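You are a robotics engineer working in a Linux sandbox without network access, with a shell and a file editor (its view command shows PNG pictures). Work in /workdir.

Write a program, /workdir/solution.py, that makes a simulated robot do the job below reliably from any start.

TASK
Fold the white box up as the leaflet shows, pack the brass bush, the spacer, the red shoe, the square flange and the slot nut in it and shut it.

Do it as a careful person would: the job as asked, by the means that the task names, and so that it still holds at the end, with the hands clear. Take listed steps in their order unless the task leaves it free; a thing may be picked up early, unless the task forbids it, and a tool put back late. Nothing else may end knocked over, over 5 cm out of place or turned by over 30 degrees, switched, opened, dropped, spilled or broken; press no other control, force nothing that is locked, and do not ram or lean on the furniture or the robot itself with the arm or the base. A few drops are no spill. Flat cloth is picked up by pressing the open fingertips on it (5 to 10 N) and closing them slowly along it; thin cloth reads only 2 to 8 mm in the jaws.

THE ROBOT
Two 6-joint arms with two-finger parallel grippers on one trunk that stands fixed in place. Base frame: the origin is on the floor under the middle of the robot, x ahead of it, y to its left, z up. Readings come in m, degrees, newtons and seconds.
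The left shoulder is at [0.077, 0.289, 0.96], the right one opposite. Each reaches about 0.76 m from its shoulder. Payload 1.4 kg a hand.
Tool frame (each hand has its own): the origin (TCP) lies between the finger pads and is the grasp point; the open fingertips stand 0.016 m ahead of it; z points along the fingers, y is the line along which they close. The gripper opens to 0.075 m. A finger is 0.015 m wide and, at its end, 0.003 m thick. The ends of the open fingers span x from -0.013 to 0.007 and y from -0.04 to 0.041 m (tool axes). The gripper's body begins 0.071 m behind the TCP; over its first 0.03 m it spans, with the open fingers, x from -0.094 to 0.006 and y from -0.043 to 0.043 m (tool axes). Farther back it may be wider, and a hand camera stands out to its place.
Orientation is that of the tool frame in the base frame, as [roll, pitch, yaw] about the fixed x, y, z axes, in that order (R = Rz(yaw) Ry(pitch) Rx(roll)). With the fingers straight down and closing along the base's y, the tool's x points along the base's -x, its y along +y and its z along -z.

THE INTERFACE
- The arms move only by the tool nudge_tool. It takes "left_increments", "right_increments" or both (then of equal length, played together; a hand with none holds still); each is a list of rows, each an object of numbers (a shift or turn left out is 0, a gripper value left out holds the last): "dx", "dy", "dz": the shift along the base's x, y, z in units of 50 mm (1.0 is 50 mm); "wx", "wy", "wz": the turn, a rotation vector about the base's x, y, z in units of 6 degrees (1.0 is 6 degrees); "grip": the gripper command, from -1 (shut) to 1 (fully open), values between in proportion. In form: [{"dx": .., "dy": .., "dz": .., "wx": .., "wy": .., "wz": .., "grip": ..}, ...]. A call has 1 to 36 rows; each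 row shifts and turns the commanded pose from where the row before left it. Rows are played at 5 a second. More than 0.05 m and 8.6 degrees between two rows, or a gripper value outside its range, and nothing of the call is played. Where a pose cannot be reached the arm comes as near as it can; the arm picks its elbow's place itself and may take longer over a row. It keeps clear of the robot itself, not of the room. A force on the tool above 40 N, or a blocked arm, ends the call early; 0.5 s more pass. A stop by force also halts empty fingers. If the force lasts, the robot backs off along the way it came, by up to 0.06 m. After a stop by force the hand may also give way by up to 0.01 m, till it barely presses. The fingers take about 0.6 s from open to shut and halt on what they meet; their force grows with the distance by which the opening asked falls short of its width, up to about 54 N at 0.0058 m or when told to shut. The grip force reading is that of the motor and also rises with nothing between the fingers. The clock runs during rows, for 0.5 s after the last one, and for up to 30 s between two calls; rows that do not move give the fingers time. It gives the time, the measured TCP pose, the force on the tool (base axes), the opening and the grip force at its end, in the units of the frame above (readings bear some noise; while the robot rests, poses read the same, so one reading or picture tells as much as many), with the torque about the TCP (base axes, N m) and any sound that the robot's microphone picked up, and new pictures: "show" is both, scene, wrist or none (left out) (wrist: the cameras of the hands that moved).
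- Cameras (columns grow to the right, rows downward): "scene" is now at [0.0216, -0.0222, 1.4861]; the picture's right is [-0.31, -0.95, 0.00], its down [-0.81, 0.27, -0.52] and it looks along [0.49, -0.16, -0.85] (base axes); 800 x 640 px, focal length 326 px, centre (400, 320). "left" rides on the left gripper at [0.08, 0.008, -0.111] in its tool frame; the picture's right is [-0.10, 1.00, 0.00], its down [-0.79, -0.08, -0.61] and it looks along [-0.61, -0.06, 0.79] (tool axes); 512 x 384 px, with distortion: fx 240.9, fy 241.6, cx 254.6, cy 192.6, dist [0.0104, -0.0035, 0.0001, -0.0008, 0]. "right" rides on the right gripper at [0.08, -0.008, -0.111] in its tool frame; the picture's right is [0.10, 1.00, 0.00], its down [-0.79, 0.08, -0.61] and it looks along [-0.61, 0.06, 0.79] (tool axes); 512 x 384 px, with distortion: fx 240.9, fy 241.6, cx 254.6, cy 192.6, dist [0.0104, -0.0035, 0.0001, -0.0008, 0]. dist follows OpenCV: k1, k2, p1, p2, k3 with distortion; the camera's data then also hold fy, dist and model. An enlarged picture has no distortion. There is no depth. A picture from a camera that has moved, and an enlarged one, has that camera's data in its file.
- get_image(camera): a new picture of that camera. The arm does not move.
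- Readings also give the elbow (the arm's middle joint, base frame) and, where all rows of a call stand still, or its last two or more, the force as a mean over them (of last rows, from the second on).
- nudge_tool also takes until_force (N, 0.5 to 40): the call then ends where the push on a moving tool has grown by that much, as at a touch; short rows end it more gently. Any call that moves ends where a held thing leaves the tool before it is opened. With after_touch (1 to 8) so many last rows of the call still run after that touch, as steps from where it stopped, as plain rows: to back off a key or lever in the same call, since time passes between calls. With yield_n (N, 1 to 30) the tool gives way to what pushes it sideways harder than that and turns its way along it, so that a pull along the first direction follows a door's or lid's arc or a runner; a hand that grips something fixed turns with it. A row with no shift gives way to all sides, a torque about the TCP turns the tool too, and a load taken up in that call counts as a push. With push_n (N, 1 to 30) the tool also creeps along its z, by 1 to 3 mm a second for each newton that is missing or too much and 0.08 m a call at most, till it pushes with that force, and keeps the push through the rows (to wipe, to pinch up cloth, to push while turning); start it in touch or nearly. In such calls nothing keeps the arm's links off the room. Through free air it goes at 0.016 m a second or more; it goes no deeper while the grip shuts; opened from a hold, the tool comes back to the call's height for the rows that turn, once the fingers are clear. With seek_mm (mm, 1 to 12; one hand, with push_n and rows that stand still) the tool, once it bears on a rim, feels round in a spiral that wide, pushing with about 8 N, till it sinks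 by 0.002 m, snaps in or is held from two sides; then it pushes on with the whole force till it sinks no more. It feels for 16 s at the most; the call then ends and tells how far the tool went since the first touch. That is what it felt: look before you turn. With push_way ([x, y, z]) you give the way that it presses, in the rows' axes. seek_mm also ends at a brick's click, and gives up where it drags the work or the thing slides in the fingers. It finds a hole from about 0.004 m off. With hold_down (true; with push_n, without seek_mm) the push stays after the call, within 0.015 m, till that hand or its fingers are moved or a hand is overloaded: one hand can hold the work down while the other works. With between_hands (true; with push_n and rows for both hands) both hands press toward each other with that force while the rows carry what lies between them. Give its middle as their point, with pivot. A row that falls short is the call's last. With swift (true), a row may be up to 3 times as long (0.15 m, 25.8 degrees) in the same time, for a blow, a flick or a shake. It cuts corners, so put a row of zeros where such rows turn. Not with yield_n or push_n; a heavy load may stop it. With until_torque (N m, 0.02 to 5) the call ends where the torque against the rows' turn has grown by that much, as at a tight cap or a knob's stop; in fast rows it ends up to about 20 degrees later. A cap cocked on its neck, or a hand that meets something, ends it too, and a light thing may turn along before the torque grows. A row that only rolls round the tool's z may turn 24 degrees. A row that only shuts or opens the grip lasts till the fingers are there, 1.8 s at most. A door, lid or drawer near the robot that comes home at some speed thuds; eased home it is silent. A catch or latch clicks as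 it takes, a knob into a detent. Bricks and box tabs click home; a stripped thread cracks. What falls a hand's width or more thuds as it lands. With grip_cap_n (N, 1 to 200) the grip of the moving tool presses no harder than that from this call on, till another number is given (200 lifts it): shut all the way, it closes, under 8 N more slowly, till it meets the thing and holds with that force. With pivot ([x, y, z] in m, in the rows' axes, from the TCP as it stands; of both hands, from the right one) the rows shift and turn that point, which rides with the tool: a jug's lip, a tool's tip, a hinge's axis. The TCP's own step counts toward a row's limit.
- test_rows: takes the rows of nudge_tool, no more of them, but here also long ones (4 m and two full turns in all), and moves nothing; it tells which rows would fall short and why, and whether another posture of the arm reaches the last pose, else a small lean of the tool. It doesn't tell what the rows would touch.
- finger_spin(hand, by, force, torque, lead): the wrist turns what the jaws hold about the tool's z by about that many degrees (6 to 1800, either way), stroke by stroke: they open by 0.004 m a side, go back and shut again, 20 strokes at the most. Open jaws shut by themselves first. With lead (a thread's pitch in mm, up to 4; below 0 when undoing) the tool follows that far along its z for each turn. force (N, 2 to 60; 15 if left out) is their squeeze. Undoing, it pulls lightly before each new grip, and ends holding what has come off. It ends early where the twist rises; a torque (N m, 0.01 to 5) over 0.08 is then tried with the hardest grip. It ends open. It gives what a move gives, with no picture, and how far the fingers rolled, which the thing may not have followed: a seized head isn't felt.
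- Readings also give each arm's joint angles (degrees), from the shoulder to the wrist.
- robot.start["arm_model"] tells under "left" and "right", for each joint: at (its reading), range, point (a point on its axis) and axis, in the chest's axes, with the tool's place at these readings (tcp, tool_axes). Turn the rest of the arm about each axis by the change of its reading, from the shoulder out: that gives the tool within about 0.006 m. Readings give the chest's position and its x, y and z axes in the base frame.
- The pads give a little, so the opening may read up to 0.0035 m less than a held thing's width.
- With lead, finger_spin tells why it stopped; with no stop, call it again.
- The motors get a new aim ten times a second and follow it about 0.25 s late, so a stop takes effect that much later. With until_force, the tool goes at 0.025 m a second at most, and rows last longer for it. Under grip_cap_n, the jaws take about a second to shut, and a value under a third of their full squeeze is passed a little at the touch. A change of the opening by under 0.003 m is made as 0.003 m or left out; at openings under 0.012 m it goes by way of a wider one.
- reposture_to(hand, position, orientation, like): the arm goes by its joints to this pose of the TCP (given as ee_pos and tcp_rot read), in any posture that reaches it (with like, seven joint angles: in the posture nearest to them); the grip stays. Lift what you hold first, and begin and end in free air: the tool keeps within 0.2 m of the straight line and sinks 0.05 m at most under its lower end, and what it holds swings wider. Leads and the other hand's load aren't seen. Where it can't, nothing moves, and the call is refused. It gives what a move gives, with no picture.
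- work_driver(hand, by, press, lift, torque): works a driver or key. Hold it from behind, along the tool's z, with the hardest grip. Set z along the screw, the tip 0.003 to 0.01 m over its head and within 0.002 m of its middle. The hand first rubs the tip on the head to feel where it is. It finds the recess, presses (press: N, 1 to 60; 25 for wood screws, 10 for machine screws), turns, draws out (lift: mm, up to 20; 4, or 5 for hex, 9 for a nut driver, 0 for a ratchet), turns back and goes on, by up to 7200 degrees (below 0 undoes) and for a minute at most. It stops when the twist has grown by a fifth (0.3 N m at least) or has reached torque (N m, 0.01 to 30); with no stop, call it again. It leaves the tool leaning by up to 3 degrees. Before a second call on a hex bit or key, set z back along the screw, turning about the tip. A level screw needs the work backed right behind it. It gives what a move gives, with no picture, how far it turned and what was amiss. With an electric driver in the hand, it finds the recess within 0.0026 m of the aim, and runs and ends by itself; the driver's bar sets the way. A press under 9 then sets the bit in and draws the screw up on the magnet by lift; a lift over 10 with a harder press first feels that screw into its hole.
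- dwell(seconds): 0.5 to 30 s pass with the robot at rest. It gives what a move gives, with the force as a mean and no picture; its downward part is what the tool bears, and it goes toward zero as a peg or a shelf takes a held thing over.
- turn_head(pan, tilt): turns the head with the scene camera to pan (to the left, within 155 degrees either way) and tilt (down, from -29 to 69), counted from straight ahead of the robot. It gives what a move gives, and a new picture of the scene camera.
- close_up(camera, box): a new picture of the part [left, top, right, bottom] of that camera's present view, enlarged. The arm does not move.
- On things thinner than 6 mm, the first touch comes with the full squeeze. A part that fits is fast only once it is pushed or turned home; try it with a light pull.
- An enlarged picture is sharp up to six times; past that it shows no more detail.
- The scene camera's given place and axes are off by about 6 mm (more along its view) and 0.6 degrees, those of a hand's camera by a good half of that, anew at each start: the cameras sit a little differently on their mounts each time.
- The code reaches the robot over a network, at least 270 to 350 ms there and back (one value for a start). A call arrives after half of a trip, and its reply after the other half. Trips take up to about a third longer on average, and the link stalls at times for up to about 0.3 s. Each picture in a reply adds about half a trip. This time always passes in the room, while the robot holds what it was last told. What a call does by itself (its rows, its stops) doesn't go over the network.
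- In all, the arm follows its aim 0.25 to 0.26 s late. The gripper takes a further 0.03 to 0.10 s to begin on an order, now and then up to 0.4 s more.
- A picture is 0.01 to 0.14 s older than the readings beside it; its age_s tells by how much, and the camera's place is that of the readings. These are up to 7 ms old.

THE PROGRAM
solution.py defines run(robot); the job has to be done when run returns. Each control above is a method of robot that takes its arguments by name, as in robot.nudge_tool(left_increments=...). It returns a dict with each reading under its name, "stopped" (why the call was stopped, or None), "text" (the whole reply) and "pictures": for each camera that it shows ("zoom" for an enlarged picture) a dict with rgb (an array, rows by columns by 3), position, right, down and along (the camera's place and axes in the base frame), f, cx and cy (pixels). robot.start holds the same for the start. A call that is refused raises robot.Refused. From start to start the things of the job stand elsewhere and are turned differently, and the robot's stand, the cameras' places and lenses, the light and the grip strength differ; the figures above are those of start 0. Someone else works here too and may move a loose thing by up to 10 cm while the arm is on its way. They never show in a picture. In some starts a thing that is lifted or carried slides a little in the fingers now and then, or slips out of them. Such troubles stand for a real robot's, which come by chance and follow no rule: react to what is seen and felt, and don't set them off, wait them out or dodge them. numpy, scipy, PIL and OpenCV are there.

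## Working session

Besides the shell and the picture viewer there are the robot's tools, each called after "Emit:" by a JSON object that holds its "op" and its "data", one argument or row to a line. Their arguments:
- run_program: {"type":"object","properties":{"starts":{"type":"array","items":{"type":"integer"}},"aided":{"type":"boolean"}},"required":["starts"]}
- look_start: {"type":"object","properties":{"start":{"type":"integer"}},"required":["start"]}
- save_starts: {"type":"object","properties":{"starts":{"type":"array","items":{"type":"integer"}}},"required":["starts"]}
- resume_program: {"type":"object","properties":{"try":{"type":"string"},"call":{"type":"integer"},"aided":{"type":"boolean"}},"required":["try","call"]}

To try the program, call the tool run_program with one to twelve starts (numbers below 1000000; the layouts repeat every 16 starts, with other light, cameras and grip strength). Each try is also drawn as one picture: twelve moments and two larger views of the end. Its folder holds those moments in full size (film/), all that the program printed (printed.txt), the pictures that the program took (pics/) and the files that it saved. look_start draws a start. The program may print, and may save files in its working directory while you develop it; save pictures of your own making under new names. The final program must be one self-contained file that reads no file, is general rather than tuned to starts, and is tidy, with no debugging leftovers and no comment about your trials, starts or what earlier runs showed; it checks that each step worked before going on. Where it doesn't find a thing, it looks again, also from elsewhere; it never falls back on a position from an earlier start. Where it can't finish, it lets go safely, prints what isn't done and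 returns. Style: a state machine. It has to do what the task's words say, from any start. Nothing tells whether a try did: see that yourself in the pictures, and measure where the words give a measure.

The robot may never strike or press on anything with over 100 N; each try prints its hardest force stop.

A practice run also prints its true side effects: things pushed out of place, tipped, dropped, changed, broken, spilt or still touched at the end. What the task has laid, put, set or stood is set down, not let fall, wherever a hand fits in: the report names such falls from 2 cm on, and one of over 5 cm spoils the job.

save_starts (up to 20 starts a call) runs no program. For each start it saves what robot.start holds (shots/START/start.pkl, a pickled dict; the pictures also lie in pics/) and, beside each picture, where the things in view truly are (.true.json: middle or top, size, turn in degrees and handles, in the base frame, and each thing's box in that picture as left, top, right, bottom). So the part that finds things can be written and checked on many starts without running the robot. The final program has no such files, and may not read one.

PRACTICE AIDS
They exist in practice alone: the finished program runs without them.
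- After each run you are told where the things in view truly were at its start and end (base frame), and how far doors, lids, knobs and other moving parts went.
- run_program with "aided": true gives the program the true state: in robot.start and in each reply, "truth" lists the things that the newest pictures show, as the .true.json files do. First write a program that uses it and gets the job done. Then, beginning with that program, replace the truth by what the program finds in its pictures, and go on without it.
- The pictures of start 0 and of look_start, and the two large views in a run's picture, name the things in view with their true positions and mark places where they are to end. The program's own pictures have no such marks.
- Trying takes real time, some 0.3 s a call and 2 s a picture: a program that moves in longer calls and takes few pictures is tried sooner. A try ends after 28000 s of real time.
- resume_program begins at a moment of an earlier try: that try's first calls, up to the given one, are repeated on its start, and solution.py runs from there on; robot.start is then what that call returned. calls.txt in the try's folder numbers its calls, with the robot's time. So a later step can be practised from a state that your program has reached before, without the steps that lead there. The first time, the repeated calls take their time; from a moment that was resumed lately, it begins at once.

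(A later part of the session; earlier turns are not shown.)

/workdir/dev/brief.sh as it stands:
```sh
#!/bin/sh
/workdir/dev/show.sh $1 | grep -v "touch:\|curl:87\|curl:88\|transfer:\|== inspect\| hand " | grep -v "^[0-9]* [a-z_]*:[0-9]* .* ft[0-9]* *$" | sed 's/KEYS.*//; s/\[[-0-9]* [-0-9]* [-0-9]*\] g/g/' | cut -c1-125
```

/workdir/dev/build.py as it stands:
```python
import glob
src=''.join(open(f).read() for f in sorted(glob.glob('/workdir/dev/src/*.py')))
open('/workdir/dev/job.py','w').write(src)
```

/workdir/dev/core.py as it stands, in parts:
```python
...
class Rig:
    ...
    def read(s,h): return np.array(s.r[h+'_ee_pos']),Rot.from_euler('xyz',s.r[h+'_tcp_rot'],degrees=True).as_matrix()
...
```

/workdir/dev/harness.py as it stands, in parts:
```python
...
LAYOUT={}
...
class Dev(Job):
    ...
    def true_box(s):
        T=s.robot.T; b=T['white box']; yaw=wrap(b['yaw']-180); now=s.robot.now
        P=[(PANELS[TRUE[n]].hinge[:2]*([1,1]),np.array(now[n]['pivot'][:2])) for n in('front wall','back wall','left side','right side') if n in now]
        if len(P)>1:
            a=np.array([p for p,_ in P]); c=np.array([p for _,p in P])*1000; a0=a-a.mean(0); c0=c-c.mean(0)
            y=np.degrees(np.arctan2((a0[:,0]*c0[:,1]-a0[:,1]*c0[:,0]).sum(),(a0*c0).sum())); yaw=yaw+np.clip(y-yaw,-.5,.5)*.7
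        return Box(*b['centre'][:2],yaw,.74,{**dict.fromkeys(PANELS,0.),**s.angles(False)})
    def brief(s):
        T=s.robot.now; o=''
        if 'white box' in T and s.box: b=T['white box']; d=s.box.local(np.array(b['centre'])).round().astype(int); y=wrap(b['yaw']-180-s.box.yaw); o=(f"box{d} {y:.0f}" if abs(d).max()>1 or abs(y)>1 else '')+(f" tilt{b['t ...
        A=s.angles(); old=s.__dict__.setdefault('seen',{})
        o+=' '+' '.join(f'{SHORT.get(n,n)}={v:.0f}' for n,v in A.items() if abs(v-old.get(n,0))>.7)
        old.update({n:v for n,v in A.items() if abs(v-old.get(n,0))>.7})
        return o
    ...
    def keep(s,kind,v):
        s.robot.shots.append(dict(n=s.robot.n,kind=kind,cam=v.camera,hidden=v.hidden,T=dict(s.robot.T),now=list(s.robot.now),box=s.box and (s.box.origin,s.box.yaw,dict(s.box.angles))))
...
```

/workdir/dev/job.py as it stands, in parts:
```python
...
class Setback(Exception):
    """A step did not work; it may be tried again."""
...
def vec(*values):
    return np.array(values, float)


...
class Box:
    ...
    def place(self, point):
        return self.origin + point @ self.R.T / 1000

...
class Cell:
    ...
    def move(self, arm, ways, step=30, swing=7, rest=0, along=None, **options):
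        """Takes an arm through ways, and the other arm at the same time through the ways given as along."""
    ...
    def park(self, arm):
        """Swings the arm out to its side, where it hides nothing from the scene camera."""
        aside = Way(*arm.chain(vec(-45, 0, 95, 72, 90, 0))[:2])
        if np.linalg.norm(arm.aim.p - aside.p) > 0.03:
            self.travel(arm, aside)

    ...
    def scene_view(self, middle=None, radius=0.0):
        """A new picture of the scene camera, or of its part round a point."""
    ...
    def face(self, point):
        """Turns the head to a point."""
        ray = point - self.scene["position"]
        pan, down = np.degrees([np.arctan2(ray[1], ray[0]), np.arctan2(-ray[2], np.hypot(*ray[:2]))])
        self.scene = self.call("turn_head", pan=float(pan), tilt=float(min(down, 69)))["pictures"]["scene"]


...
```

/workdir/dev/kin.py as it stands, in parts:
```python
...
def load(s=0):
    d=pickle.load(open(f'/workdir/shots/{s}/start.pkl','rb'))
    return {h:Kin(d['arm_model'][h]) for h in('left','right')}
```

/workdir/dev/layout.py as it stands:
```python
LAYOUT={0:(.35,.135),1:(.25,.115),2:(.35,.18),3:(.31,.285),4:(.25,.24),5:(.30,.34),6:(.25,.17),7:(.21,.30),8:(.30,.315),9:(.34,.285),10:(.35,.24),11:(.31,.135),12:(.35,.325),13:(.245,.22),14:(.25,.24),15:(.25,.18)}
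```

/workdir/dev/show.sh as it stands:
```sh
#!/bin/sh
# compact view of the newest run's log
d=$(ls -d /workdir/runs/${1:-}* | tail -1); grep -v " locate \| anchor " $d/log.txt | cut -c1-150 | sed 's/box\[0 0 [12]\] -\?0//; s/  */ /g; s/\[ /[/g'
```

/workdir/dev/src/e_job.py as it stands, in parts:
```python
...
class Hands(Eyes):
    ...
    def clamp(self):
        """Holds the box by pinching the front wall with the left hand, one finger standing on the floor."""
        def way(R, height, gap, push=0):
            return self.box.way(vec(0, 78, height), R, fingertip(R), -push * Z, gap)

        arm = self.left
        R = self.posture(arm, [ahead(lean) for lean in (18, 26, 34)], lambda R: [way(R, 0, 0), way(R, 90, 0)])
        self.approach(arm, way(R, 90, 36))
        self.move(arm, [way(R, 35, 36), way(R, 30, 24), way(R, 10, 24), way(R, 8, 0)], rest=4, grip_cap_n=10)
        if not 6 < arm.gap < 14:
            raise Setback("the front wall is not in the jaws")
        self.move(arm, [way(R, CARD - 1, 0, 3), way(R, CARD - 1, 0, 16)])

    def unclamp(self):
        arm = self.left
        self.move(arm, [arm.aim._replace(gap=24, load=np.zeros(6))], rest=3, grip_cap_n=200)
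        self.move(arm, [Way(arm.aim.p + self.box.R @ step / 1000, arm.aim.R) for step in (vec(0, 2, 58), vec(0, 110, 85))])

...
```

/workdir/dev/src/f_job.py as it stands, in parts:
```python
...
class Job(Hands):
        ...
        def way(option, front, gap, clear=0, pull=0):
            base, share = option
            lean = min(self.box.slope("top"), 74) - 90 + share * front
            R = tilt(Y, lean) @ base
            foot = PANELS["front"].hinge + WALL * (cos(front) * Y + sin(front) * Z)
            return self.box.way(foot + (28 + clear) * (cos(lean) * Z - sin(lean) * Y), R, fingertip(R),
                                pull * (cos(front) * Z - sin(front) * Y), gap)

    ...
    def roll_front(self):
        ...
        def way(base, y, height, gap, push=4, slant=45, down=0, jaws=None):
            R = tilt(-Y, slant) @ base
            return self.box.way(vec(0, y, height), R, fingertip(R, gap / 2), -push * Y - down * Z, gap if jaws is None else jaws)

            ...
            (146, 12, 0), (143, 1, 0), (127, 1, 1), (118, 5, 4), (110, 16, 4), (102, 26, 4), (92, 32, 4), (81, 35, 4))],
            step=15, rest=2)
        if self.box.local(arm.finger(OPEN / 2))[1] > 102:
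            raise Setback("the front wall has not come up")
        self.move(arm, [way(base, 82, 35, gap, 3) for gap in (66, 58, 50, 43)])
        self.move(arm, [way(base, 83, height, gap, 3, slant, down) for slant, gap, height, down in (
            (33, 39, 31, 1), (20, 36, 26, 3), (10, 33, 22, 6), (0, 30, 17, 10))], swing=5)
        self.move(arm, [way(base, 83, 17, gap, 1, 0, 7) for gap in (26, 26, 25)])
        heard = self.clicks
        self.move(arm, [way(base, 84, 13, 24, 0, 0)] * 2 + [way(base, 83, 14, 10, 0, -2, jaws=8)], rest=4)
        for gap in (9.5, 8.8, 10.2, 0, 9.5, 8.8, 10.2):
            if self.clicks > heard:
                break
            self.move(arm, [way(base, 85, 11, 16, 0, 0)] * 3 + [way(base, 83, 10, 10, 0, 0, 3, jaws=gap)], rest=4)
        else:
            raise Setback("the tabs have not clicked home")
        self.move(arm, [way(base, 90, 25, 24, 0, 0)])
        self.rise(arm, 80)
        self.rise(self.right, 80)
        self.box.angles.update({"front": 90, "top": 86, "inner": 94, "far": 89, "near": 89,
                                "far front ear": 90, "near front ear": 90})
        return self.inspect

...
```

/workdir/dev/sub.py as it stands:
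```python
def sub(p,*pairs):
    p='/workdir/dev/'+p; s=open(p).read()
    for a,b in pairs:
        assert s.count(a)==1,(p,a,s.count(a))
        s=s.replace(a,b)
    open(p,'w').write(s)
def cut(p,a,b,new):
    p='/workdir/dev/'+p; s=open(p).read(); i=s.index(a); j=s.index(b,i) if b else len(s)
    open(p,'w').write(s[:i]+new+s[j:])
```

```bash
cd /workdir/dev; cat > /tmp/p.py <<'E'
exec(open('/workdir/dev/sub.py').read())
cut('src/f_job.py','        heard = self.clicks\n','        else:\n            raise Setback("the tabs have not clicked home")','''        heard = self.clicks
        for cap in (6, 3, 10, 2):
            self.move(arm, [way(base, 84, 13, 24, 0, 0)] * 2 + [way(base, 83, 14, 10, 0, -2, jaws=0)], rest=4, grip_cap_n=200)
            self.move(arm, [way(base, 83, 11, 10, 0, 0, 8, jaws=0)], rest=5, grip_cap_n=cap)
            if self.clicks > heard:
                break
''')
sub('src/f_job.py',("self.move(arm, [way(base, 90, 25, 24, 0, 0)])","self.move(arm, [way(base, 90, 25, 24, 0, 0)], grip_cap_n=200)"))
E
python3 /tmp/p.py; sed -i "s/{SHORT.get(n,n)}={v:.0f}' for n,v in A.items() if abs(v-old.get(n,0))>.7)/{SHORT.get(n,n)}={v:.1f}' for n,v in A.items() if abs(v-old.get(n,0))>.15)/" harness.py
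```

```text
(no output)
```

Emit:
{"op": "resume_program", "data": {
  "try": "108_start1",
  "call": 283,
  "aided": true
}}

```text
start 1: the program ran to its end; ended at 690 s after 19 calls; force stops 0; side effects: none; picture: runs/113_start1/film.png
truly, at the start (base frame, m): white box middle [0.419, -0.306, 0.741], turned 168.0 degrees; brass bush middle [0.586, -0.112, 0.75], turned -172.0 degrees; white box inside top [0.419, -0.308, 0.743], turned 168.0 degrees; spacer middle [0.608, 0.077, 0.748], turned -112.0 degrees; red shoe middle [0.462, 0.112, 0.749], turned -104.0 degrees; square flange middle [0.448, -0.062, 0.748], turned -89.0 degrees; slot nut middle [0.492, 0.02, 0.75], turned 65.0 degrees; white box right side middle [0.31, -0.283, 0.741], turned to 0.0 degrees (shut 90.0, open 0.0); white box right back ear middle [0.288, -0.386, 0.741], turned to 0.0 degrees (shut 90.0, open 0.0); white box back wall middle [0.397, -0.41, 0.741], turned to -0.0 degrees (shut 90.0, open 0.0); white box right front ear middle [0.333, -0.178, 0.741], turned to -0.0 degrees (shut 90.0, open 0.0); white box front wall middle [0.441, -0.202, 0.741], turned to -0.0 degrees (shut 90.0, open 0.0); black collet nut middle [0.339, 0.429, 0.752], turned 0.0 degrees; black collet nut middle [0.339, 0.344, 0.752], turned 0.0 degrees; white box wall top middle [0.447, -0.175, 0.741], turned to -0.0 degrees (shut 90.0, open 0.0); white box left side middle [0.528, -0.329, 0.741], turned to 0.0 degrees (shut 90.0, open 0.0)
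truly, at the end (base frame, m): white box middle [0.414, -0.151, 0.741], turned 177.0 degrees; brass bush middle [0.308, 0.102, 0.75], turned 144.0 degrees; white box inside top [0.414, -0.153, 0.743], turned 177.0 degrees; spacer middle [0.405, 0.103, 0.748], turned -115.0 degrees; red shoe middle [0.462, 0.112, 0.749], turned -104.0 degrees; square flange middle [0.525, 0.101, 0.748], turned -21.0 degrees; slot nut middle [0.361, 0.103, 0.75], turned 179.0 degrees; white box wall top middle [0.418, -0.073, 0.791], turned to 84.4 degrees (shut 90.0, open 0.0); white box inner wall middle [0.418, -0.077, 0.767], turned to 94.7 degrees (shut 90.0, open 0.0); white box front wall middle [0.419, -0.07, 0.766], turned to 89.4 degrees (shut 90.0, open 0.0); white box back wall middle [0.408, -0.258, 0.742], turned to 0.1 degrees (shut 90.0, open 0.0); white box right front ear middle [0.361, -0.07, 0.766], turned to 89.6 degrees (shut 90.0, open 0.0); white box left front ear middle [0.475, -0.076, 0.766], turned to 89.6 degrees (shut 90.0, open 0.0); white box right side middle [0.328, -0.146, 0.766], turned to 90.2 degrees (shut 90.0, open 0.0); white box right back ear middle [0.305, -0.245, 0.766], turned to -38.9 degrees (shut 90.0, open 0.0); white box left side middle [0.5, -0.156, 0.766], turned to 90.5 degrees (shut 90.0, open 0.0)
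truly, parts that move: white box right side turns from 90 (shut) to 0 (open) degrees: 0 at the start, 0 to 90.6 on the way, 90.2 at the end; white box right back ear turns from 90 (shut) to 0 (open) degrees: 0 at the start, -39 to 0 on the way, -38.9 at the end; white box back wall turns from 90 (shut) to 0 (open) degrees: -0 at the start, -0 to 0.4 on the way, 0.1 at the end; white box right front ear turns from 90 (shut) to 0 (open) degrees: -0 at the start, -0 to 94.5 on the way, 89.6 at the end; white box front wall turns from 90 (shut) to 0 (open) degrees: -0 at the start, -0 to 90.6 on the way, 89.4 at the end; white box wall top turns from 90 (shut) to 0 (open) degrees: -0 at the start, -0 to 98.7 on the way, 84.4 at the end; white box left side turns from 90 (shut) to 0 (open) degrees: 0 at the start, 0 to 90.6 on the way, 90.5 at the end; white box lid flap turns from 90 (shut) to 0 (open) degrees: 0.3 at the start, 0.3 to 0.3 on the way, 0.3 at the end
```

```bash
cd /workdir; dev/show.sh | tail -18
```

```text
== roll_front 283 648.5
286 hold:830 r [2 -58 3] g0.0 F [0 -1 -19] ft22 fB=-39.5 far=90.4 nF=81.0 
289 roll_front:1256 l [-5 86 30] [-4 32 82] g74.9 F [1 -6 1] ft6 top=70.2 back=0.2 front=77.3 nF=87.5 fF=88.0 fB=-39.5 far=86.3 near=83.9 
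290 roll_front:1261 l [-4 80 36] [-3 49 67] g42.9/0 F [1 -3 0] ft5 top=67.6 front=87.8 back=0.2 nF=94.5 fF=90.6 fB=-39.5 far=86.6 near=84.3 
293 roll_front:1262 l [-1 77 14] [-1 49 15] g28.5/2 F [0 -3 -8] ft10 inner=51.5 front=90.5 top=98.7 back=0.2 nF=90.0 fF=90.0 far=90.6 near=90.6 fB=-
296 roll_front:1264 l [0 52 13] [0 76 13] g24.3/4 F [0 0 -6] ft7 inner=57.8 top=98.4 back=0.2 fF=89.9 fB=-39.5 STOP:row 2 (left hand): the held 
297 roll_front:1267 l [0 68 15] [0 76 15] g8.6/56 F [1 1 -5] ft4 inner=112.0 top=68.0 back=0.4 nF=89.8 fF=89.8 fB=-39.5 near=90.2 
298 roll_front:1268 l [2 69 8] [2 78 8] g9.3/6 F [-1 1 -6] ft7 front=89.6 inner=96.3 top=84.2 nF=89.6 fF=89.6 fB=-39.5 near=90.2 click, click 
299 roll_front:1273 l [1 62 22] [1 86 22] g24.3/0 F [0 0 -2] ft1 top=84.4 inner=94.7 front=89.4 nF=89.6 fF=89.6 fB=-39.5 near=90.2 
== inspect 301 689.7
end {'top': 84.4, 'inner': 94.7, 'front': 89.4, 'back': 0.1, 'near front ear': 89.6, 'far front ear': 89.6, 'near': 90.2, 'near back ear': -38.9, 'far
```

```bash
cd /workdir/dev; sed -i "s/{SHORT.get(n,n)}={v:.1f}' for n,v in A.items() if abs(v-old.get(n,0))>.15)/{SHORT.get(n,n)}={v:.0f}' for n,v in A.items() if abs(v-old.get(n,0))>.7)/" harness.py; sed -i 's/for cap in (6, 3, 10, 2):/for cap in (6, 4, 8):/' src/f_job.py
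cd ..; cat > solution.py <<'E'
import sys; sys.path.insert(0,'/workdir/dev'); import harness
def run(robot): harness.run(robot,resume=('113_start1',301),most=50,setbacks=2)
E
```

```text
(no output)
```

Emit:
{"op": "resume_program", "data": {
  "try": "113_start1",
  "call": 301,
  "aided": true
}}

```text
start 1: the program ran to its end; ended at 1260 s after 245 calls; force stops 1, the hardest at 40 N; side effects: sample box is still touched; sample box front is still touched; sample box inner is still touched; picture: runs/114_start1/film.png
truly, at the start (base frame, m): white box middle [0.419, -0.306, 0.741], turned 168.0 degrees; brass bush middle [0.586, -0.112, 0.75], turned -172.0 degrees; white box inside top [0.419, -0.308, 0.743], turned 168.0 degrees; spacer middle [0.608, 0.077, 0.748], turned -112.0 degrees; red shoe middle [0.462, 0.112, 0.749], turned -104.0 degrees; square flange middle [0.448, -0.062, 0.748], turned -89.0 degrees; slot nut middle [0.492, 0.02, 0.75], turned 65.0 degrees; white box right side middle [0.31, -0.283, 0.741], turned to 0.0 degrees (shut 90.0, open 0.0); white box right back ear middle [0.288, -0.386, 0.741], turned to 0.0 degrees (shut 90.0, open 0.0); white box back wall middle [0.397, -0.41, 0.741], turned to -0.0 degrees (shut 90.0, open 0.0); white box right front ear middle [0.333, -0.178, 0.741], turned to -0.0 degrees (shut 90.0, open 0.0); white box front wall middle [0.441, -0.202, 0.741], turned to -0.0 degrees (shut 90.0, open 0.0); black collet nut middle [0.339, 0.429, 0.752], turned 0.0 degrees; black collet nut middle [0.339, 0.344, 0.752], turned 0.0 degrees; white box wall top middle [0.447, -0.175, 0.741], turned to -0.0 degrees (shut 90.0, open 0.0); white box left side middle [0.528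, -0.329, 0.741], turned to 0.0 degrees (shut 90.0, open 0.0)
truly, at the end (base frame, m): white box middle [0.413, -0.151, 0.741], turned 176.0 degrees; brass bush middle [0.365, -0.176, 0.753], turned 82.0 degrees; white box inside top [0.413, -0.152, 0.743], turned 176.0 degrees; spacer middle [0.453, -0.184, 0.751], turned -145.0 degrees; red shoe middle [0.377, -0.117, 0.752], turned -5.0 degrees; square flange middle [0.456, -0.121, 0.751], turned -94.0 degrees; slot nut middle [0.41, -0.183, 0.753], turned 175.0 degrees; white box front wall middle [0.419, -0.069, 0.766], turned to 89.5 degrees (shut 90.0, open 0.0); white box inner wall middle [0.418, -0.076, 0.766], turned to 90.9 degrees (shut 90.0, open 0.0); white box wall top middle [0.418, -0.072, 0.791], turned to 89.6 degrees (shut 90.0, open 0.0); white box lid flap middle [0.394, -0.418, 0.838], turned to 65.0 degrees (shut 90.0, open 0.0); white box left front ear middle [0.475, -0.076, 0.766], turned to 89.6 degrees (shut 90.0, open 0.0); white box left side middle [0.499, -0.157, 0.766], turned to 90.5 degrees (shut 90.0, open 0.0); white box right side middle [0.327, -0.145, 0.766], turned to 90.1 degrees (shut 90.0, open 0.0); white box lid middle [0.399, -0.349, 0.787], turned to 7.9 degrees (shut 90.0, open 0.0); white box left lid wing middle [0.48, -0.349, 0.805], turned to 94.3 degrees (shut 90.0, open 0.0)
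truly, parts that move: white box right side turns from 90 (shut) to 0 (open) degrees: 0 at the start, 0 to 90.6 on the way, 90.1 at the end; white box right back ear turns from 90 (shut) to 0 (open) degrees: 0 at the start, -39 to 163.5 on the way, 88 at the end; white box back wall turns from 90 (shut) to 0 (open) degrees: -0 at the start, -0.6 to 16.4 on the way, 16.4 at the end; white box right front ear turns from 90 (shut) to 0 (open) degrees: -0 at the start, -0 to 94.5 on the way, 89.6 at the end; white box front wall turns from 90 (shut) to 0 (open) degrees: -0 at the start, -0 to 90.6 on the way, 89.5 at the end; white box wall top turns from 90 (shut) to 0 (open) degrees: -0 at the start, -0 to 89.6 on the way, 89.6 at the end; white box left side turns from 90 (shut) to 0 (open) degrees: 0 at the start, 0 to 90.7 on the way, 90.5 at the end; white box lid flap turns from 90 (shut) to 0 (open) degrees: 0.3 at the start, 0.3 to 119.4 on the way, 65 at the end
SETBACK fold_back_ears a move was stopped (stopped in row 2 (left hand): the force on the tool passed its limit a
SETBACK pack what the jaws held has slipped out
EXCEPTION
```

```bash
cd /workdir; dev/brief.sh | tail -70
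```

```text
334 let_go:1087 r [-112 -46 83] g74.9 F [1 2 -6] ft1 box[1 -2 1] -0 
== fold_lid_flaps 341 782.2
347 curl:899 r [126 -222 -1] g66.9/9 F [1 1 -22] ft21 box[2 -1 2] 1 
348 curl:911 r [64 -223 3] g53.8/0 F [-10 5 -6] ft14 box[2 -1 2] 1 fW=17 
355 curl:899 r [121 -222 -1] g67.2/8 F [2 1 -19] ft21 box[1 0 2] -0 
356 curl:911 r [63 -221 7] g44.2/8 F [-12 3 -14] ft18 box[-4 2 2] -0 fW=80 
357 curl:917 r [53 -220 50] g74.9 F [-1 0 1] ft4 box[-5 2 2] -1 fW=41 
363 curl:899 r [113 -222 -1] g62.7/5 F [1 1 -21] ft21 box[3 0 2] -0 fW=48 nB=88 
364 curl:911 r [52 -219 6] g13.8/0 F [-11 3 -11] ft15 box[-2 1 2] 1 fW=157 
365 curl:917 r [44 -222 52] g74.9 F [1 0 -2] ft3 box[-3 0 2] -0 fW=84 
371 curl:899 r [36 -222 2] g57.3/0 F [0 1 -16] ft20 box[1 0 2] -0 fW=92 
372 curl:911 r [37 -222 3] g15.0/0 F [-5 2 -11] ft14 box[1 0 2] -0 fW=166 
373 curl:914 r [50 -221 6] g15.4/0 F [0 0 -14] ft16 box[1 0 2] -0 fW=172 
374 curl:915 r [37 -221 4] g15.4/0 F [-2 1 -8] ft8 box[1 0 2] -0 fW=166 
375 curl:917 r [34 -220 49] g74.6 F [-1 1 3] ft3 box[2 0 2] 1 fW=99 
== fold_lid_flaps 380 877.3
385 curl:899 r [-125 -221 -2] g66.2/9 F [-1 1 -13] ft19 box[-3 0 2] -1 
386 curl:911 r [-64 -219 4] g52.5/0 F [2 0 -15] ft14 box[-3 0 2] -1 nW=10 
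387 curl:917 r [-56 -220 49] g74.6 F [1 0 2] ft1 box[-3 0 2] -1 
393 curl:899 r [-122 -219 -2] g60.8/11 F [-1 0 -15] ft17 box[-2 0 2] -0 
394 curl:911 r [-68 -219 7] g41.0/5 F [4 1 -15] ft12 box[6 3 2] 2 nW=62 
395 curl:917 r [-55 -219 50] g74.6 F [-1 -1 -3] ft3 box[7 4 2] 2 nW=34 
401 curl:899 r [-114 -220 -2] g61.4/4 F [-1 0 -15] ft16 box[-3 0 2] -0 nW=41 
402 curl:911 r [-58 -219 8] g10.2/1 F [5 0 -15] ft15 nW=158 
403 curl:917 r [-47 -220 51] g74.6 F [-2 -1 -5] ft3 box[1 0 2] -0 nW=81 
410 curl:899 r [-34 -220 2] g60.2/0 F [0 2 -12] ft15 box[0 1 2] 0 nW=83 
411 curl:911 r [-39 -221 5] g17.9/0 F [3 1 -16] ft15 box[0 1 2] 0 nW=161 
412 curl:914 r [-37 -221 4] g15.0/0 F [0 1 -11] ft14 box[0 1 2] 0 nW=172 
413 curl:915 r [-39 -221 4] g15.0/0 F [2 1 -7] ft8 box[0 1 2] 0 nW=164 
414 curl:917 r [-32 -221 50] g74.9 F [0 0 0] ft3 nW=98 
== fold_lid_flaps 419 969.3
426 curl:911 r [0 -255 3] g56.0/0 F [0 0 -17] ft18 box[0 -1 2] -0 tuck=21 
434 curl:911 r [2 -256 4] g53.4/7 F [0 4 -19] ft19 tuck=80 
435 curl:917 r [0 -251 48] g74.6 F [0 1 2] ft2 tuck=39 
441 curl:899 r [-1 -308 -1] g60.2/2 F [0 -2 -15] ft16 tuck=53 
442 curl:911 r [0 -250 3] g32.0/0 F [0 3 -18] ft16 tuck=119 
443 curl:917 r [0 -247 47] g74.9 F [0 1 2] ft2 tuck=65 
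== pack 448 1030.2
route spacer ('right', 21, 0, 24, -3) 0.7
== pack 462 1060.3
route square flange ('left', 28, 90, 69, -3) 1.1
== pack 476 1093.0
route slot nut ('right', 21, 0, -1, -3) 0.4
SETBACK what the jaws held has slipped out
== recover 485 1112.9
== pack 489 1119.7
route slot nut ('right', 21, 0, -2, -3) 0.7
== pack 503 1149.7
route brass bush ('right', 21, 0, 58, -3) 0.6
== pack 517 1180.9
route red shoe ('left', 21, 0, -104, -3) 0.1
== shut 532 1214.7
535 clamp:842 l [3 70 8] g9.3/13 F [0 0 -2] ft7 top=88 
536 clamp:845 l [5 70 3] g9.3/10 F [-1 0 -18] ft19 top=89 
539 lift_lid:1339 r g2.9/9 F [0 0 0] ft3 fW=95 
540 lift_lid:1340 r g3.5/6 F [-1 3 6] ft5 box[-1 0 3] -0 tilt1 inner=91 fW=94 lid=2 
541 lift_lid:1341 r [66 -200 91] g30.4/0 F [1 -1 -4] ft1 box[-2 -1 1] -1 fW=94 lid=8 
Traceback (most recent call last):
 File "/workdir/dev/harness.py", line 115, in run
 try: nxt=getattr(j,name)(); name=nxt and nxt.__name__
 ~~~~~~~~~~~~~~~^^
 File "/workdir/dev/job.py", line 1318, in shut
 self.move(arm, [start] + [self.on_lid(R, swing, 118, push=swing > 90) for swing in np.arange(rest, 113, 6)],
 ~~~~~~~~~~~^^^^^^^^^^^^^^^^^^^^^^^^^^^^^^^^
 File "/workdir/dev/job.py", line 1008, in on_lid
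 way = self.box.way(point, R, fingertip(R, gap / 2 + 2), -push * behind, gap)
 ^^^^^
TypeError: The numpy boolean negative, the `-` operator, is not supported, use the `~` operator or the logical_not function i

end {'front': 89.5, 'inner': 90.9, 'top': 89.6, 'tuck': 65.0, 'far front ear': 89.6, 'far': 90.5, 'near': 90.1, 'lid': 7.9, '
```

```bash
cd /workdir; sed -i 's/push=swing > 90)/push=int(swing > 90))/' dev/src/f_job.py; dev/show.sh | sed -n 1,36p | cut -c1-140
```

```text
== inspect 301 689.7
== fold_back_ears 307 702.9
310 clamp:842 l [3 70 10] [3 79 10] g9.3/15 F [0 0 -4] ft7 box[0 -1 2] 0 top=85 
311 clamp:845 l [4 69 9] [4 78 9] g9.0/31 F [1 0 -25] ft26 box[0 -1 2] 0 
314 fold_ear:992 r [65 -147 23] [16 -146 28] g49.9/0 F [0 2 -4] ft4 box[0 0 2] -1 top=86 fB=50 
315 fold_ear:994 r [125 -58 9] [55 -58 17] g70.1/1 F [0 1 0] ft5 box[0 0 2] -1 fB=139 
316 fold_ear:995 r [88 -48 15] [67 -48 17] g20.8/1 F [0 1 2] ft4 box[0 0 2] -1 fB=160 
317 fold_ear:996 r [123 -95 11] [54 -95 19] g69.8/0 F [0 1 -2] ft4 box[0 0 2] -1 fB=87 
319 fold_ear:998 r [107 -48 39] [38 -48 46] g69.8/0 F [0 1 -2] ft4 box[0 0 2] -1 inner=94 fB=86 
323 fold_ear:992 r [-65 -149 18] [-15 -149 23] g49.9/0 F [1 2 -5] ft3 box[1 0 2] -0 top=87 nB=57 
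324 fold_ear:994 r [-128 -57 10] [-59 -57 17] g69.8/0 F [0 1 -3] ft2 box[1 0 2] -0 nB=148 
325 fold_ear:995 r [-89 -47 18] [-69 -47 20] g20.2/0 F [1 2 -5] ft2 box[1 0 2] -0 nB=164 
326 fold_ear:996 r [-119 -97 10] [-50 -97 18] g69.8/0 F [0 1 0] ft2 box[1 0 2] -0 nB=89 
328 fold_ear:998 r [-109 -46 37] [-40 -46 44] g69.8/0 F [1 1 -6] ft3 box[1 0 2] -0 
331 unclamp:849 l [1 66 1] [1 86 1] g19.8/0 F [0 0 -3] ft6 inner=92 STOP:row 2 (left hand): the force on the tool passed its limit a KEYS:{'
SETBACK a move was stopped (stopped in row 2 (left hand): the force on the tool passed its limit at 40 N (the readings are from after the st
== recover 331 763.3
332 let_go:1087 l [0 63 1] [0 96 2] g33.6/0 F [1 -1 -5] ft8 box[1 -2 1] -0 
334 let_go:1087 r [-112 -46 83] [-38 -46 91] g74.9 F [1 2 -6] ft1 box[1 -2 1] -0 
== inspect 335 769.3
== fold_lid_flaps 341 782.2
344 touch:815 r [128 -222 -1] [54 -222 3] g74.6 F [0 -1 -8] ft12 
345 touch:815 r [129 -222 -1] [54 -222 3] g74.6 F [0 -2 -11] ft16 
346 curl:891 r [128 -223 -2] [54 -222 4] g74.2 F [3 1 -18] ft21 
347 curl:899 r [126 -222 -1] [59 -221 2] g66.9/9 F [1 1 -22] ft21 box[2 -1 2] 1 
348 curl:911 r [64 -223 3] [109 -223 32] g53.8/0 F [-10 5 -6] ft14 box[2 -1 2] 1 fW=17 
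349 curl:917 r [56 -222 51] [128 -222 72] g74.9 F [-1 0 0] ft4 
352 touch:815 r [127 -221 -2] [53 -221 3] g74.6 F [0 -1 -8] ft13 
353 touch:815 r [127 -220 -2] [53 -220 3] g74.6 F [0 -2 -12] ft16 
354 curl:891 r [126 -222 -2] [52 -221 3] g74.2 F [3 1 -17] ft20 
355 curl:899 r [121 -222 -1] [54 -222 2] g67.2/8 F [2 1 -19] ft21 box[1 0 2] -0 
356 curl:911 r [63 -221 7] [94 -221 39] g44.2/8 F [-12 3 -14] ft18 box[-4 2 2] -0 fW=80 
357 curl:917 r [53 -220 50] [123 -220 76] g74.9 F [-1 0 1] ft4 box[-5 2 2] -1 fW=41 
360 touch:815 r [119 -221 -1] [44 -221 4] g74.9 F [0 -2 -10] ft12 
361 touch:815 r [119 -222 -1] [44 -222 4] g74.6 F [0 -2 -13] ft14 
362 curl:891 r [118 -222 -2] [44 -221 4] g74.2 F [3 0 -19] ft23 
```

```bash
cd /workdir/dev; cat > /tmp/p.py <<'E'
exec(open('/workdir/dev/sub.py').read())
sub('src/e_job.py',("way(R, 10, 24), way(R, 8, 0)], rest=4, grip_cap_n=10)","way(R, 8, 24), way(R, 6, 0)], rest=4, grip_cap_n=10)"),
("[way(R, CARD - 1, 0, 3), way(R, CARD - 1, 0, 16)]","[way(R, 5, 0, 3), way(R, 5, 0, 15)]"),
("""        self.move(arm, [arm.aim._replace(gap=24, load=np.zeros(6))], rest=3, grip_cap_n=200)
""","""        self.move(arm, [Way(arm.aim.p + 0.002 * Z, arm.aim.R, gap) for gap in (0, 0, 24)], rest=3)
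"""),
("for step in (vec(0, 2, 58), vec(0, 110, 85))])","for step in (vec(0, 2, 56), vec(0, 110, 85))],\n                  grip_cap_n=200)"))
E
python3 /tmp/p.py; cd ..; python3 - <<'E'
import pickle,glob,collections,os
for f in sorted(glob.glob('runs/*/shots.pkl')):
    try: s=pickle.load(open(f,'rb'))
    except Exception as e: print(f,e); continue
    if len(s)>5: print(f[5:-10],len(s),s[0]['n'],s[-1]['n'],dict(collections.Counter(x['kind'][:5] for x in s)))
E
cat dev/layout.py; ls shots/0 shots/0/pics; df -h . | tail -1
```

```text
LAYOUT={0:(.35,.135),1:(.25,.115),2:(.35,.18),3:(.31,.285),4:(.25,.24),5:(.30,.34),6:(.25,.17),7:(.21,.30),8:(.30,.315),9:(.34,.285),10:(.35,.24),11:(.31,.135),12:(.35,.325),13:(.245,.22),14:(.25,.24),15:(.25,.18)}
shots/0:
pics
start.pkl

shots/0/pics:
000_left.json
000_left.png
000_left.true.json
000_right.json
000_right.png
000_right.true.json
000_scene.json
000_scene.png
000_scene.true.json
/dev/vda        252G  6.8G   75G   9% /Traceback (most recent call last):
  File "<stdin>", line 5, in <module>
    self.update(iterable, **kwds)
    ~~~~~~~~~~~^^^^^^^^^^^^^^^^^^
    _count_elements(self, iterable)
    ~~~~~~~~~~~~~~~^^^^^^^^^^^^^^^^
  File "<stdin>", line 5, in <genexpr>
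KeyError: 'kind'
```

```bash
cd /workdir; python3 - <<'E'
import pickle,glob,collections,os
for f in sorted(glob.glob('runs/*/shots.pkl')):
    try: s=pickle.load(open(f,'rb'))
    except Exception as e: print(f,e); continue
    if len(s)>8 and 'kind' in s[0]: print(f[5:-10],len(s),s[0]['n'],s[-1]['n'],dict(collections.Counter(x['kind'][:3] for x in s)))
import cv2,numpy as np
ims=[cv2.imread(f'shots/{i}/pics/000_scene.png')[60:460,80:720] for i in range(16)]
g=np.vstack([np.hstack([cv2.resize(i,(480,300),interpolation=cv2.INTER_AREA) for i in ims[r*4:r*4+4]]) for r in range(4)])
cv2.imwrite('tmp/l.png',g)
E
```

```text
062_start12 11 162 210 {'sce': 4, 'rig': 7}
063_start12 36 162 269 {'sce': 12, 'rig': 24}
064_start12 20 162 243 {'sce': 7, 'rig': 13}
065_start12 9 231 274 {'sce': 5, 'rig': 4}
066_start12 19 261 337 {'sce': 8, 'par': 6, 'spa': 1, 'squ': 1, 'slo': 1, 'bra': 1, 'red': 1}
073_start12 34 4 152 {'sce': 13, 'par': 12, 'lef': 8, 'rig': 1}
075_start12 28 152 291 {'lef': 12, 'rig': 12, 'sce': 2, 'par': 2}
076_start12 49 240 446 {'rig': 12, 'lef': 7, 'sce': 15, 'par': 15}
078_start12 16 326 405 {'rig': 14, 'sce': 1, 'par': 1}
079_start12 9 357 405 {'rig': 9}
080_start12 14 357 415 {'rig': 9, 'sce': 2, 'par': 2, 'spa': 1}
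081_start12 39 390 541 {'rig': 5, 'sce': 11, 'par': 8, 'spa': 6, 'squ': 2, 'slo': 2, 'bra': 2, 'red': 2, 'lef': 1}
083_start0 105 4 579 {'sce': 17, 'par': 16, 'squ': 2, 'slo': 2, 'red': 2, 'bra': 2, 'lef': 50, 'rig': 14}
083_start7 102 4 577 {'sce': 19, 'par': 18, 'spa': 2, 'lef': 13, 'rig': 50}
084_start7 10 194 252 {'lef': 1, 'rig': 9}
087_start7 12 194 264 {'lef': 1, 'rig': 11}
088_start0 20 224 310 {'rig': 3, 'lef': 11, 'sce': 3, 'par': 3}
093_start0 52 224 435 {'rig': 17, 'lef': 7, 'sce': 11, 'par': 11, 'spa': 2, 'squ': 2, 'slo': 2}
094_start1 46 4 218 {'sce': 12, 'par': 11, 'spa': 2, 'slo': 2, 'squ': 2, 'bra': 2, 'lef': 5, 'rig': 10}
094_start6 21 4 96 {'sce': 6, 'par': 5, 'bra': 2, 'slo': 2, 'red': 6}
094_start8 38 3 207 {'sce': 9, 'par': 8, 'spa': 2, 'lef': 5, 'rig': 14}
096_start1 32 127 334 {'rig': 15, 'sce': 3, 'par': 3, 'lef': 11}
097_start1 37 127 356 {'lef': 15, 'rig': 16, 'sce': 3, 'par': 3}
099_start1 17 127 223 {'rig': 10, 'lef': 3, 'sce': 2, 'par': 2}
100_start1 53 127 385 {'rig': 19, 'lef': 20, 'sce': 7, 'par': 7}
102_start1 25 208 319 {'rig': 5, 'lef': 12, 'sce': 4, 'par': 4}
108_start1 12 234 328 {'rig': 4, 'lef': 4, 'sce': 2, 'par': 2}
114_start1 54 306 544 {'sce': 12, 'par': 11, 'lef': 2, 'rig': 17, 'spa': 2, 'squ': 2, 'slo': 4, 'bra': 2, 'red': 2}
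```

View /workdir/tmp/l.png

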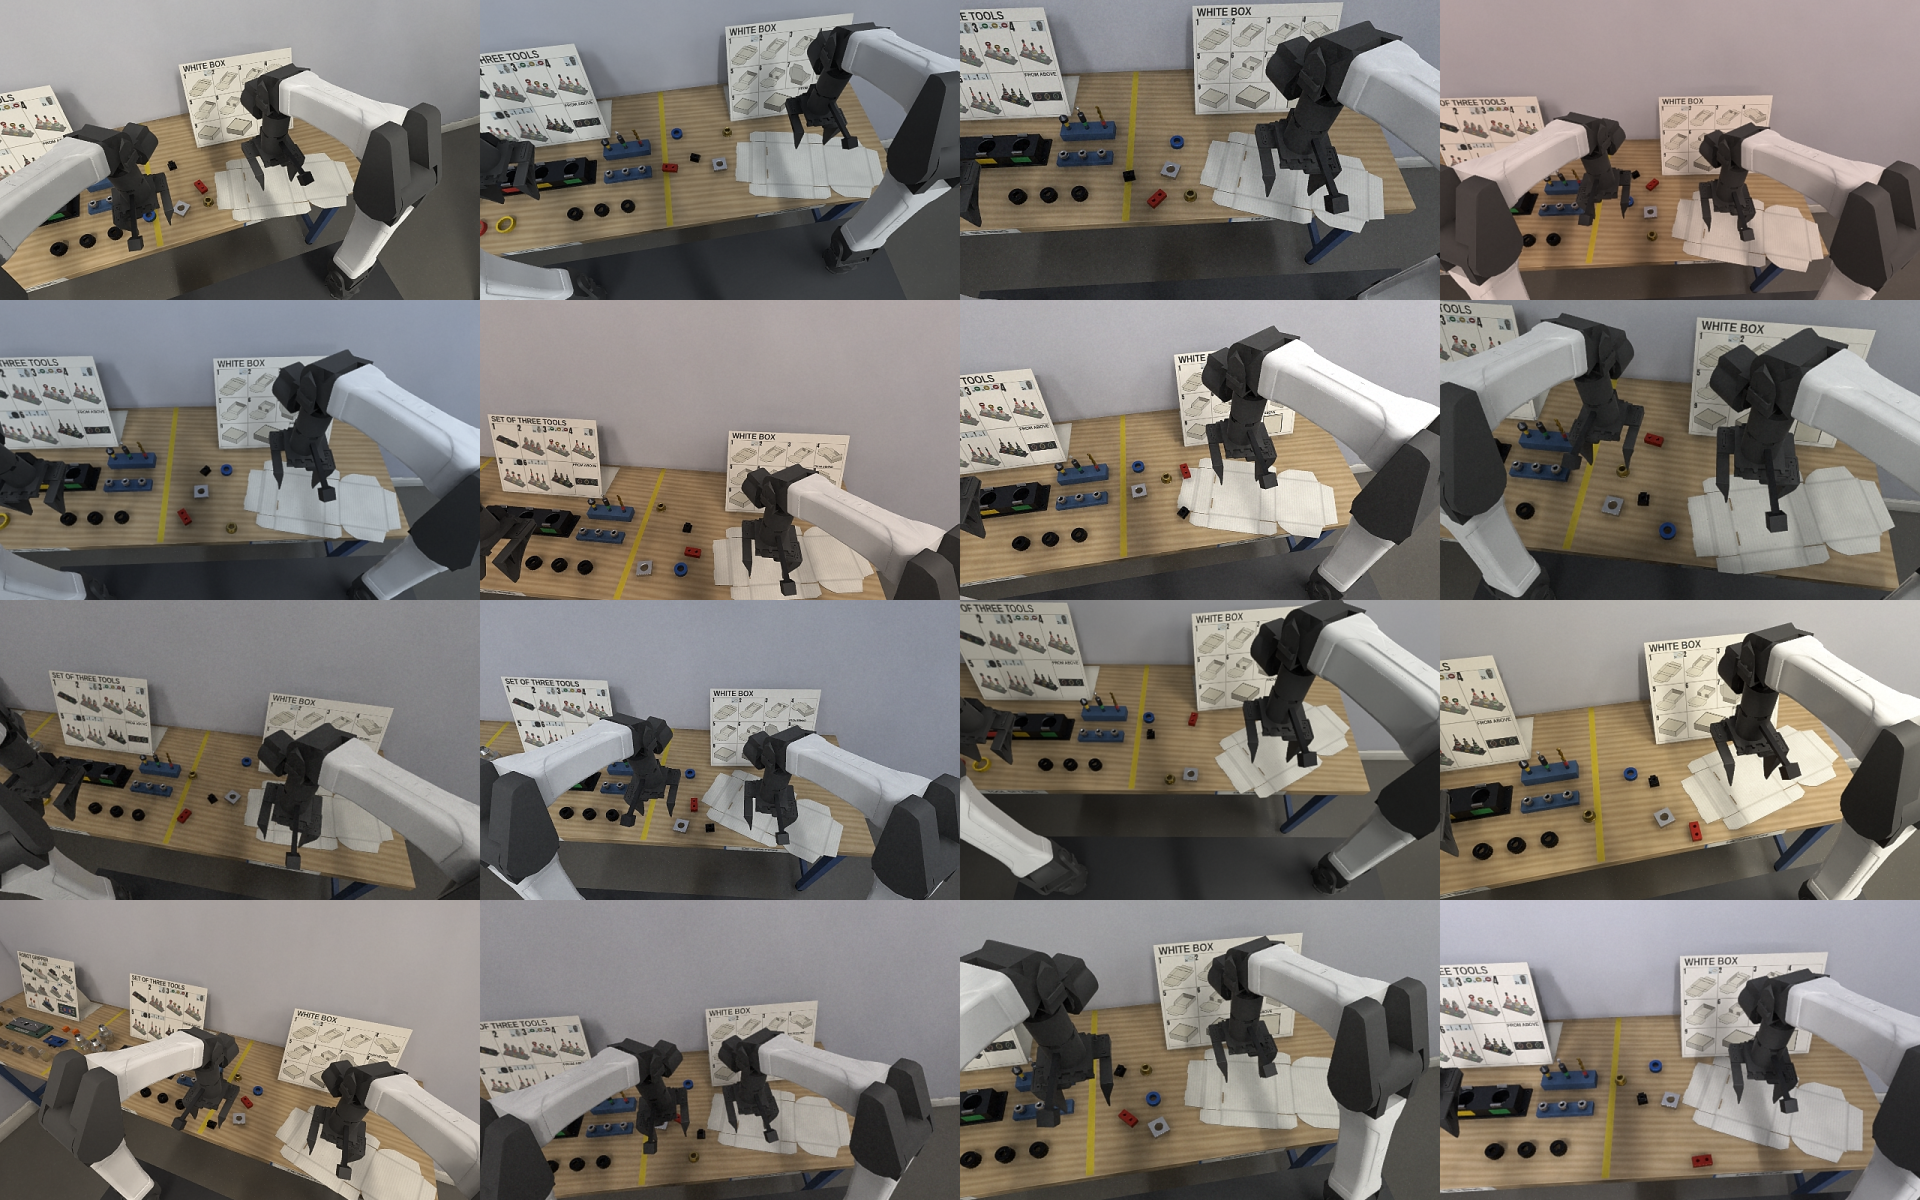

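```bash
cd /workdir; cat > solution.py <<'E'
import sys; sys.path.insert(0,'/workdir/dev'); import harness
from harness import *
class S(Dev):
    def survey(s):
        for arm in s.arms: s.park(arm)
        s.table=.74; s.face(vec(.42,-.08,.74))
        s.keep('full',s.scene_view())
        s.box=b=s.true_box(); s.edge,s.line=LAYOUT[int(os.getcwd().split('start')[-1])%16]
        s.keep('scene',s.scene_view(b.place(vec(0,-60,0)),.32))
        s.keep('parts',s.scene_view(vec(s.edge+.17,s.line-.15,.74),.28))
        s.box=None
def run(robot): harness.run(robot,cls=S)
E
```

```text
(no output)
```

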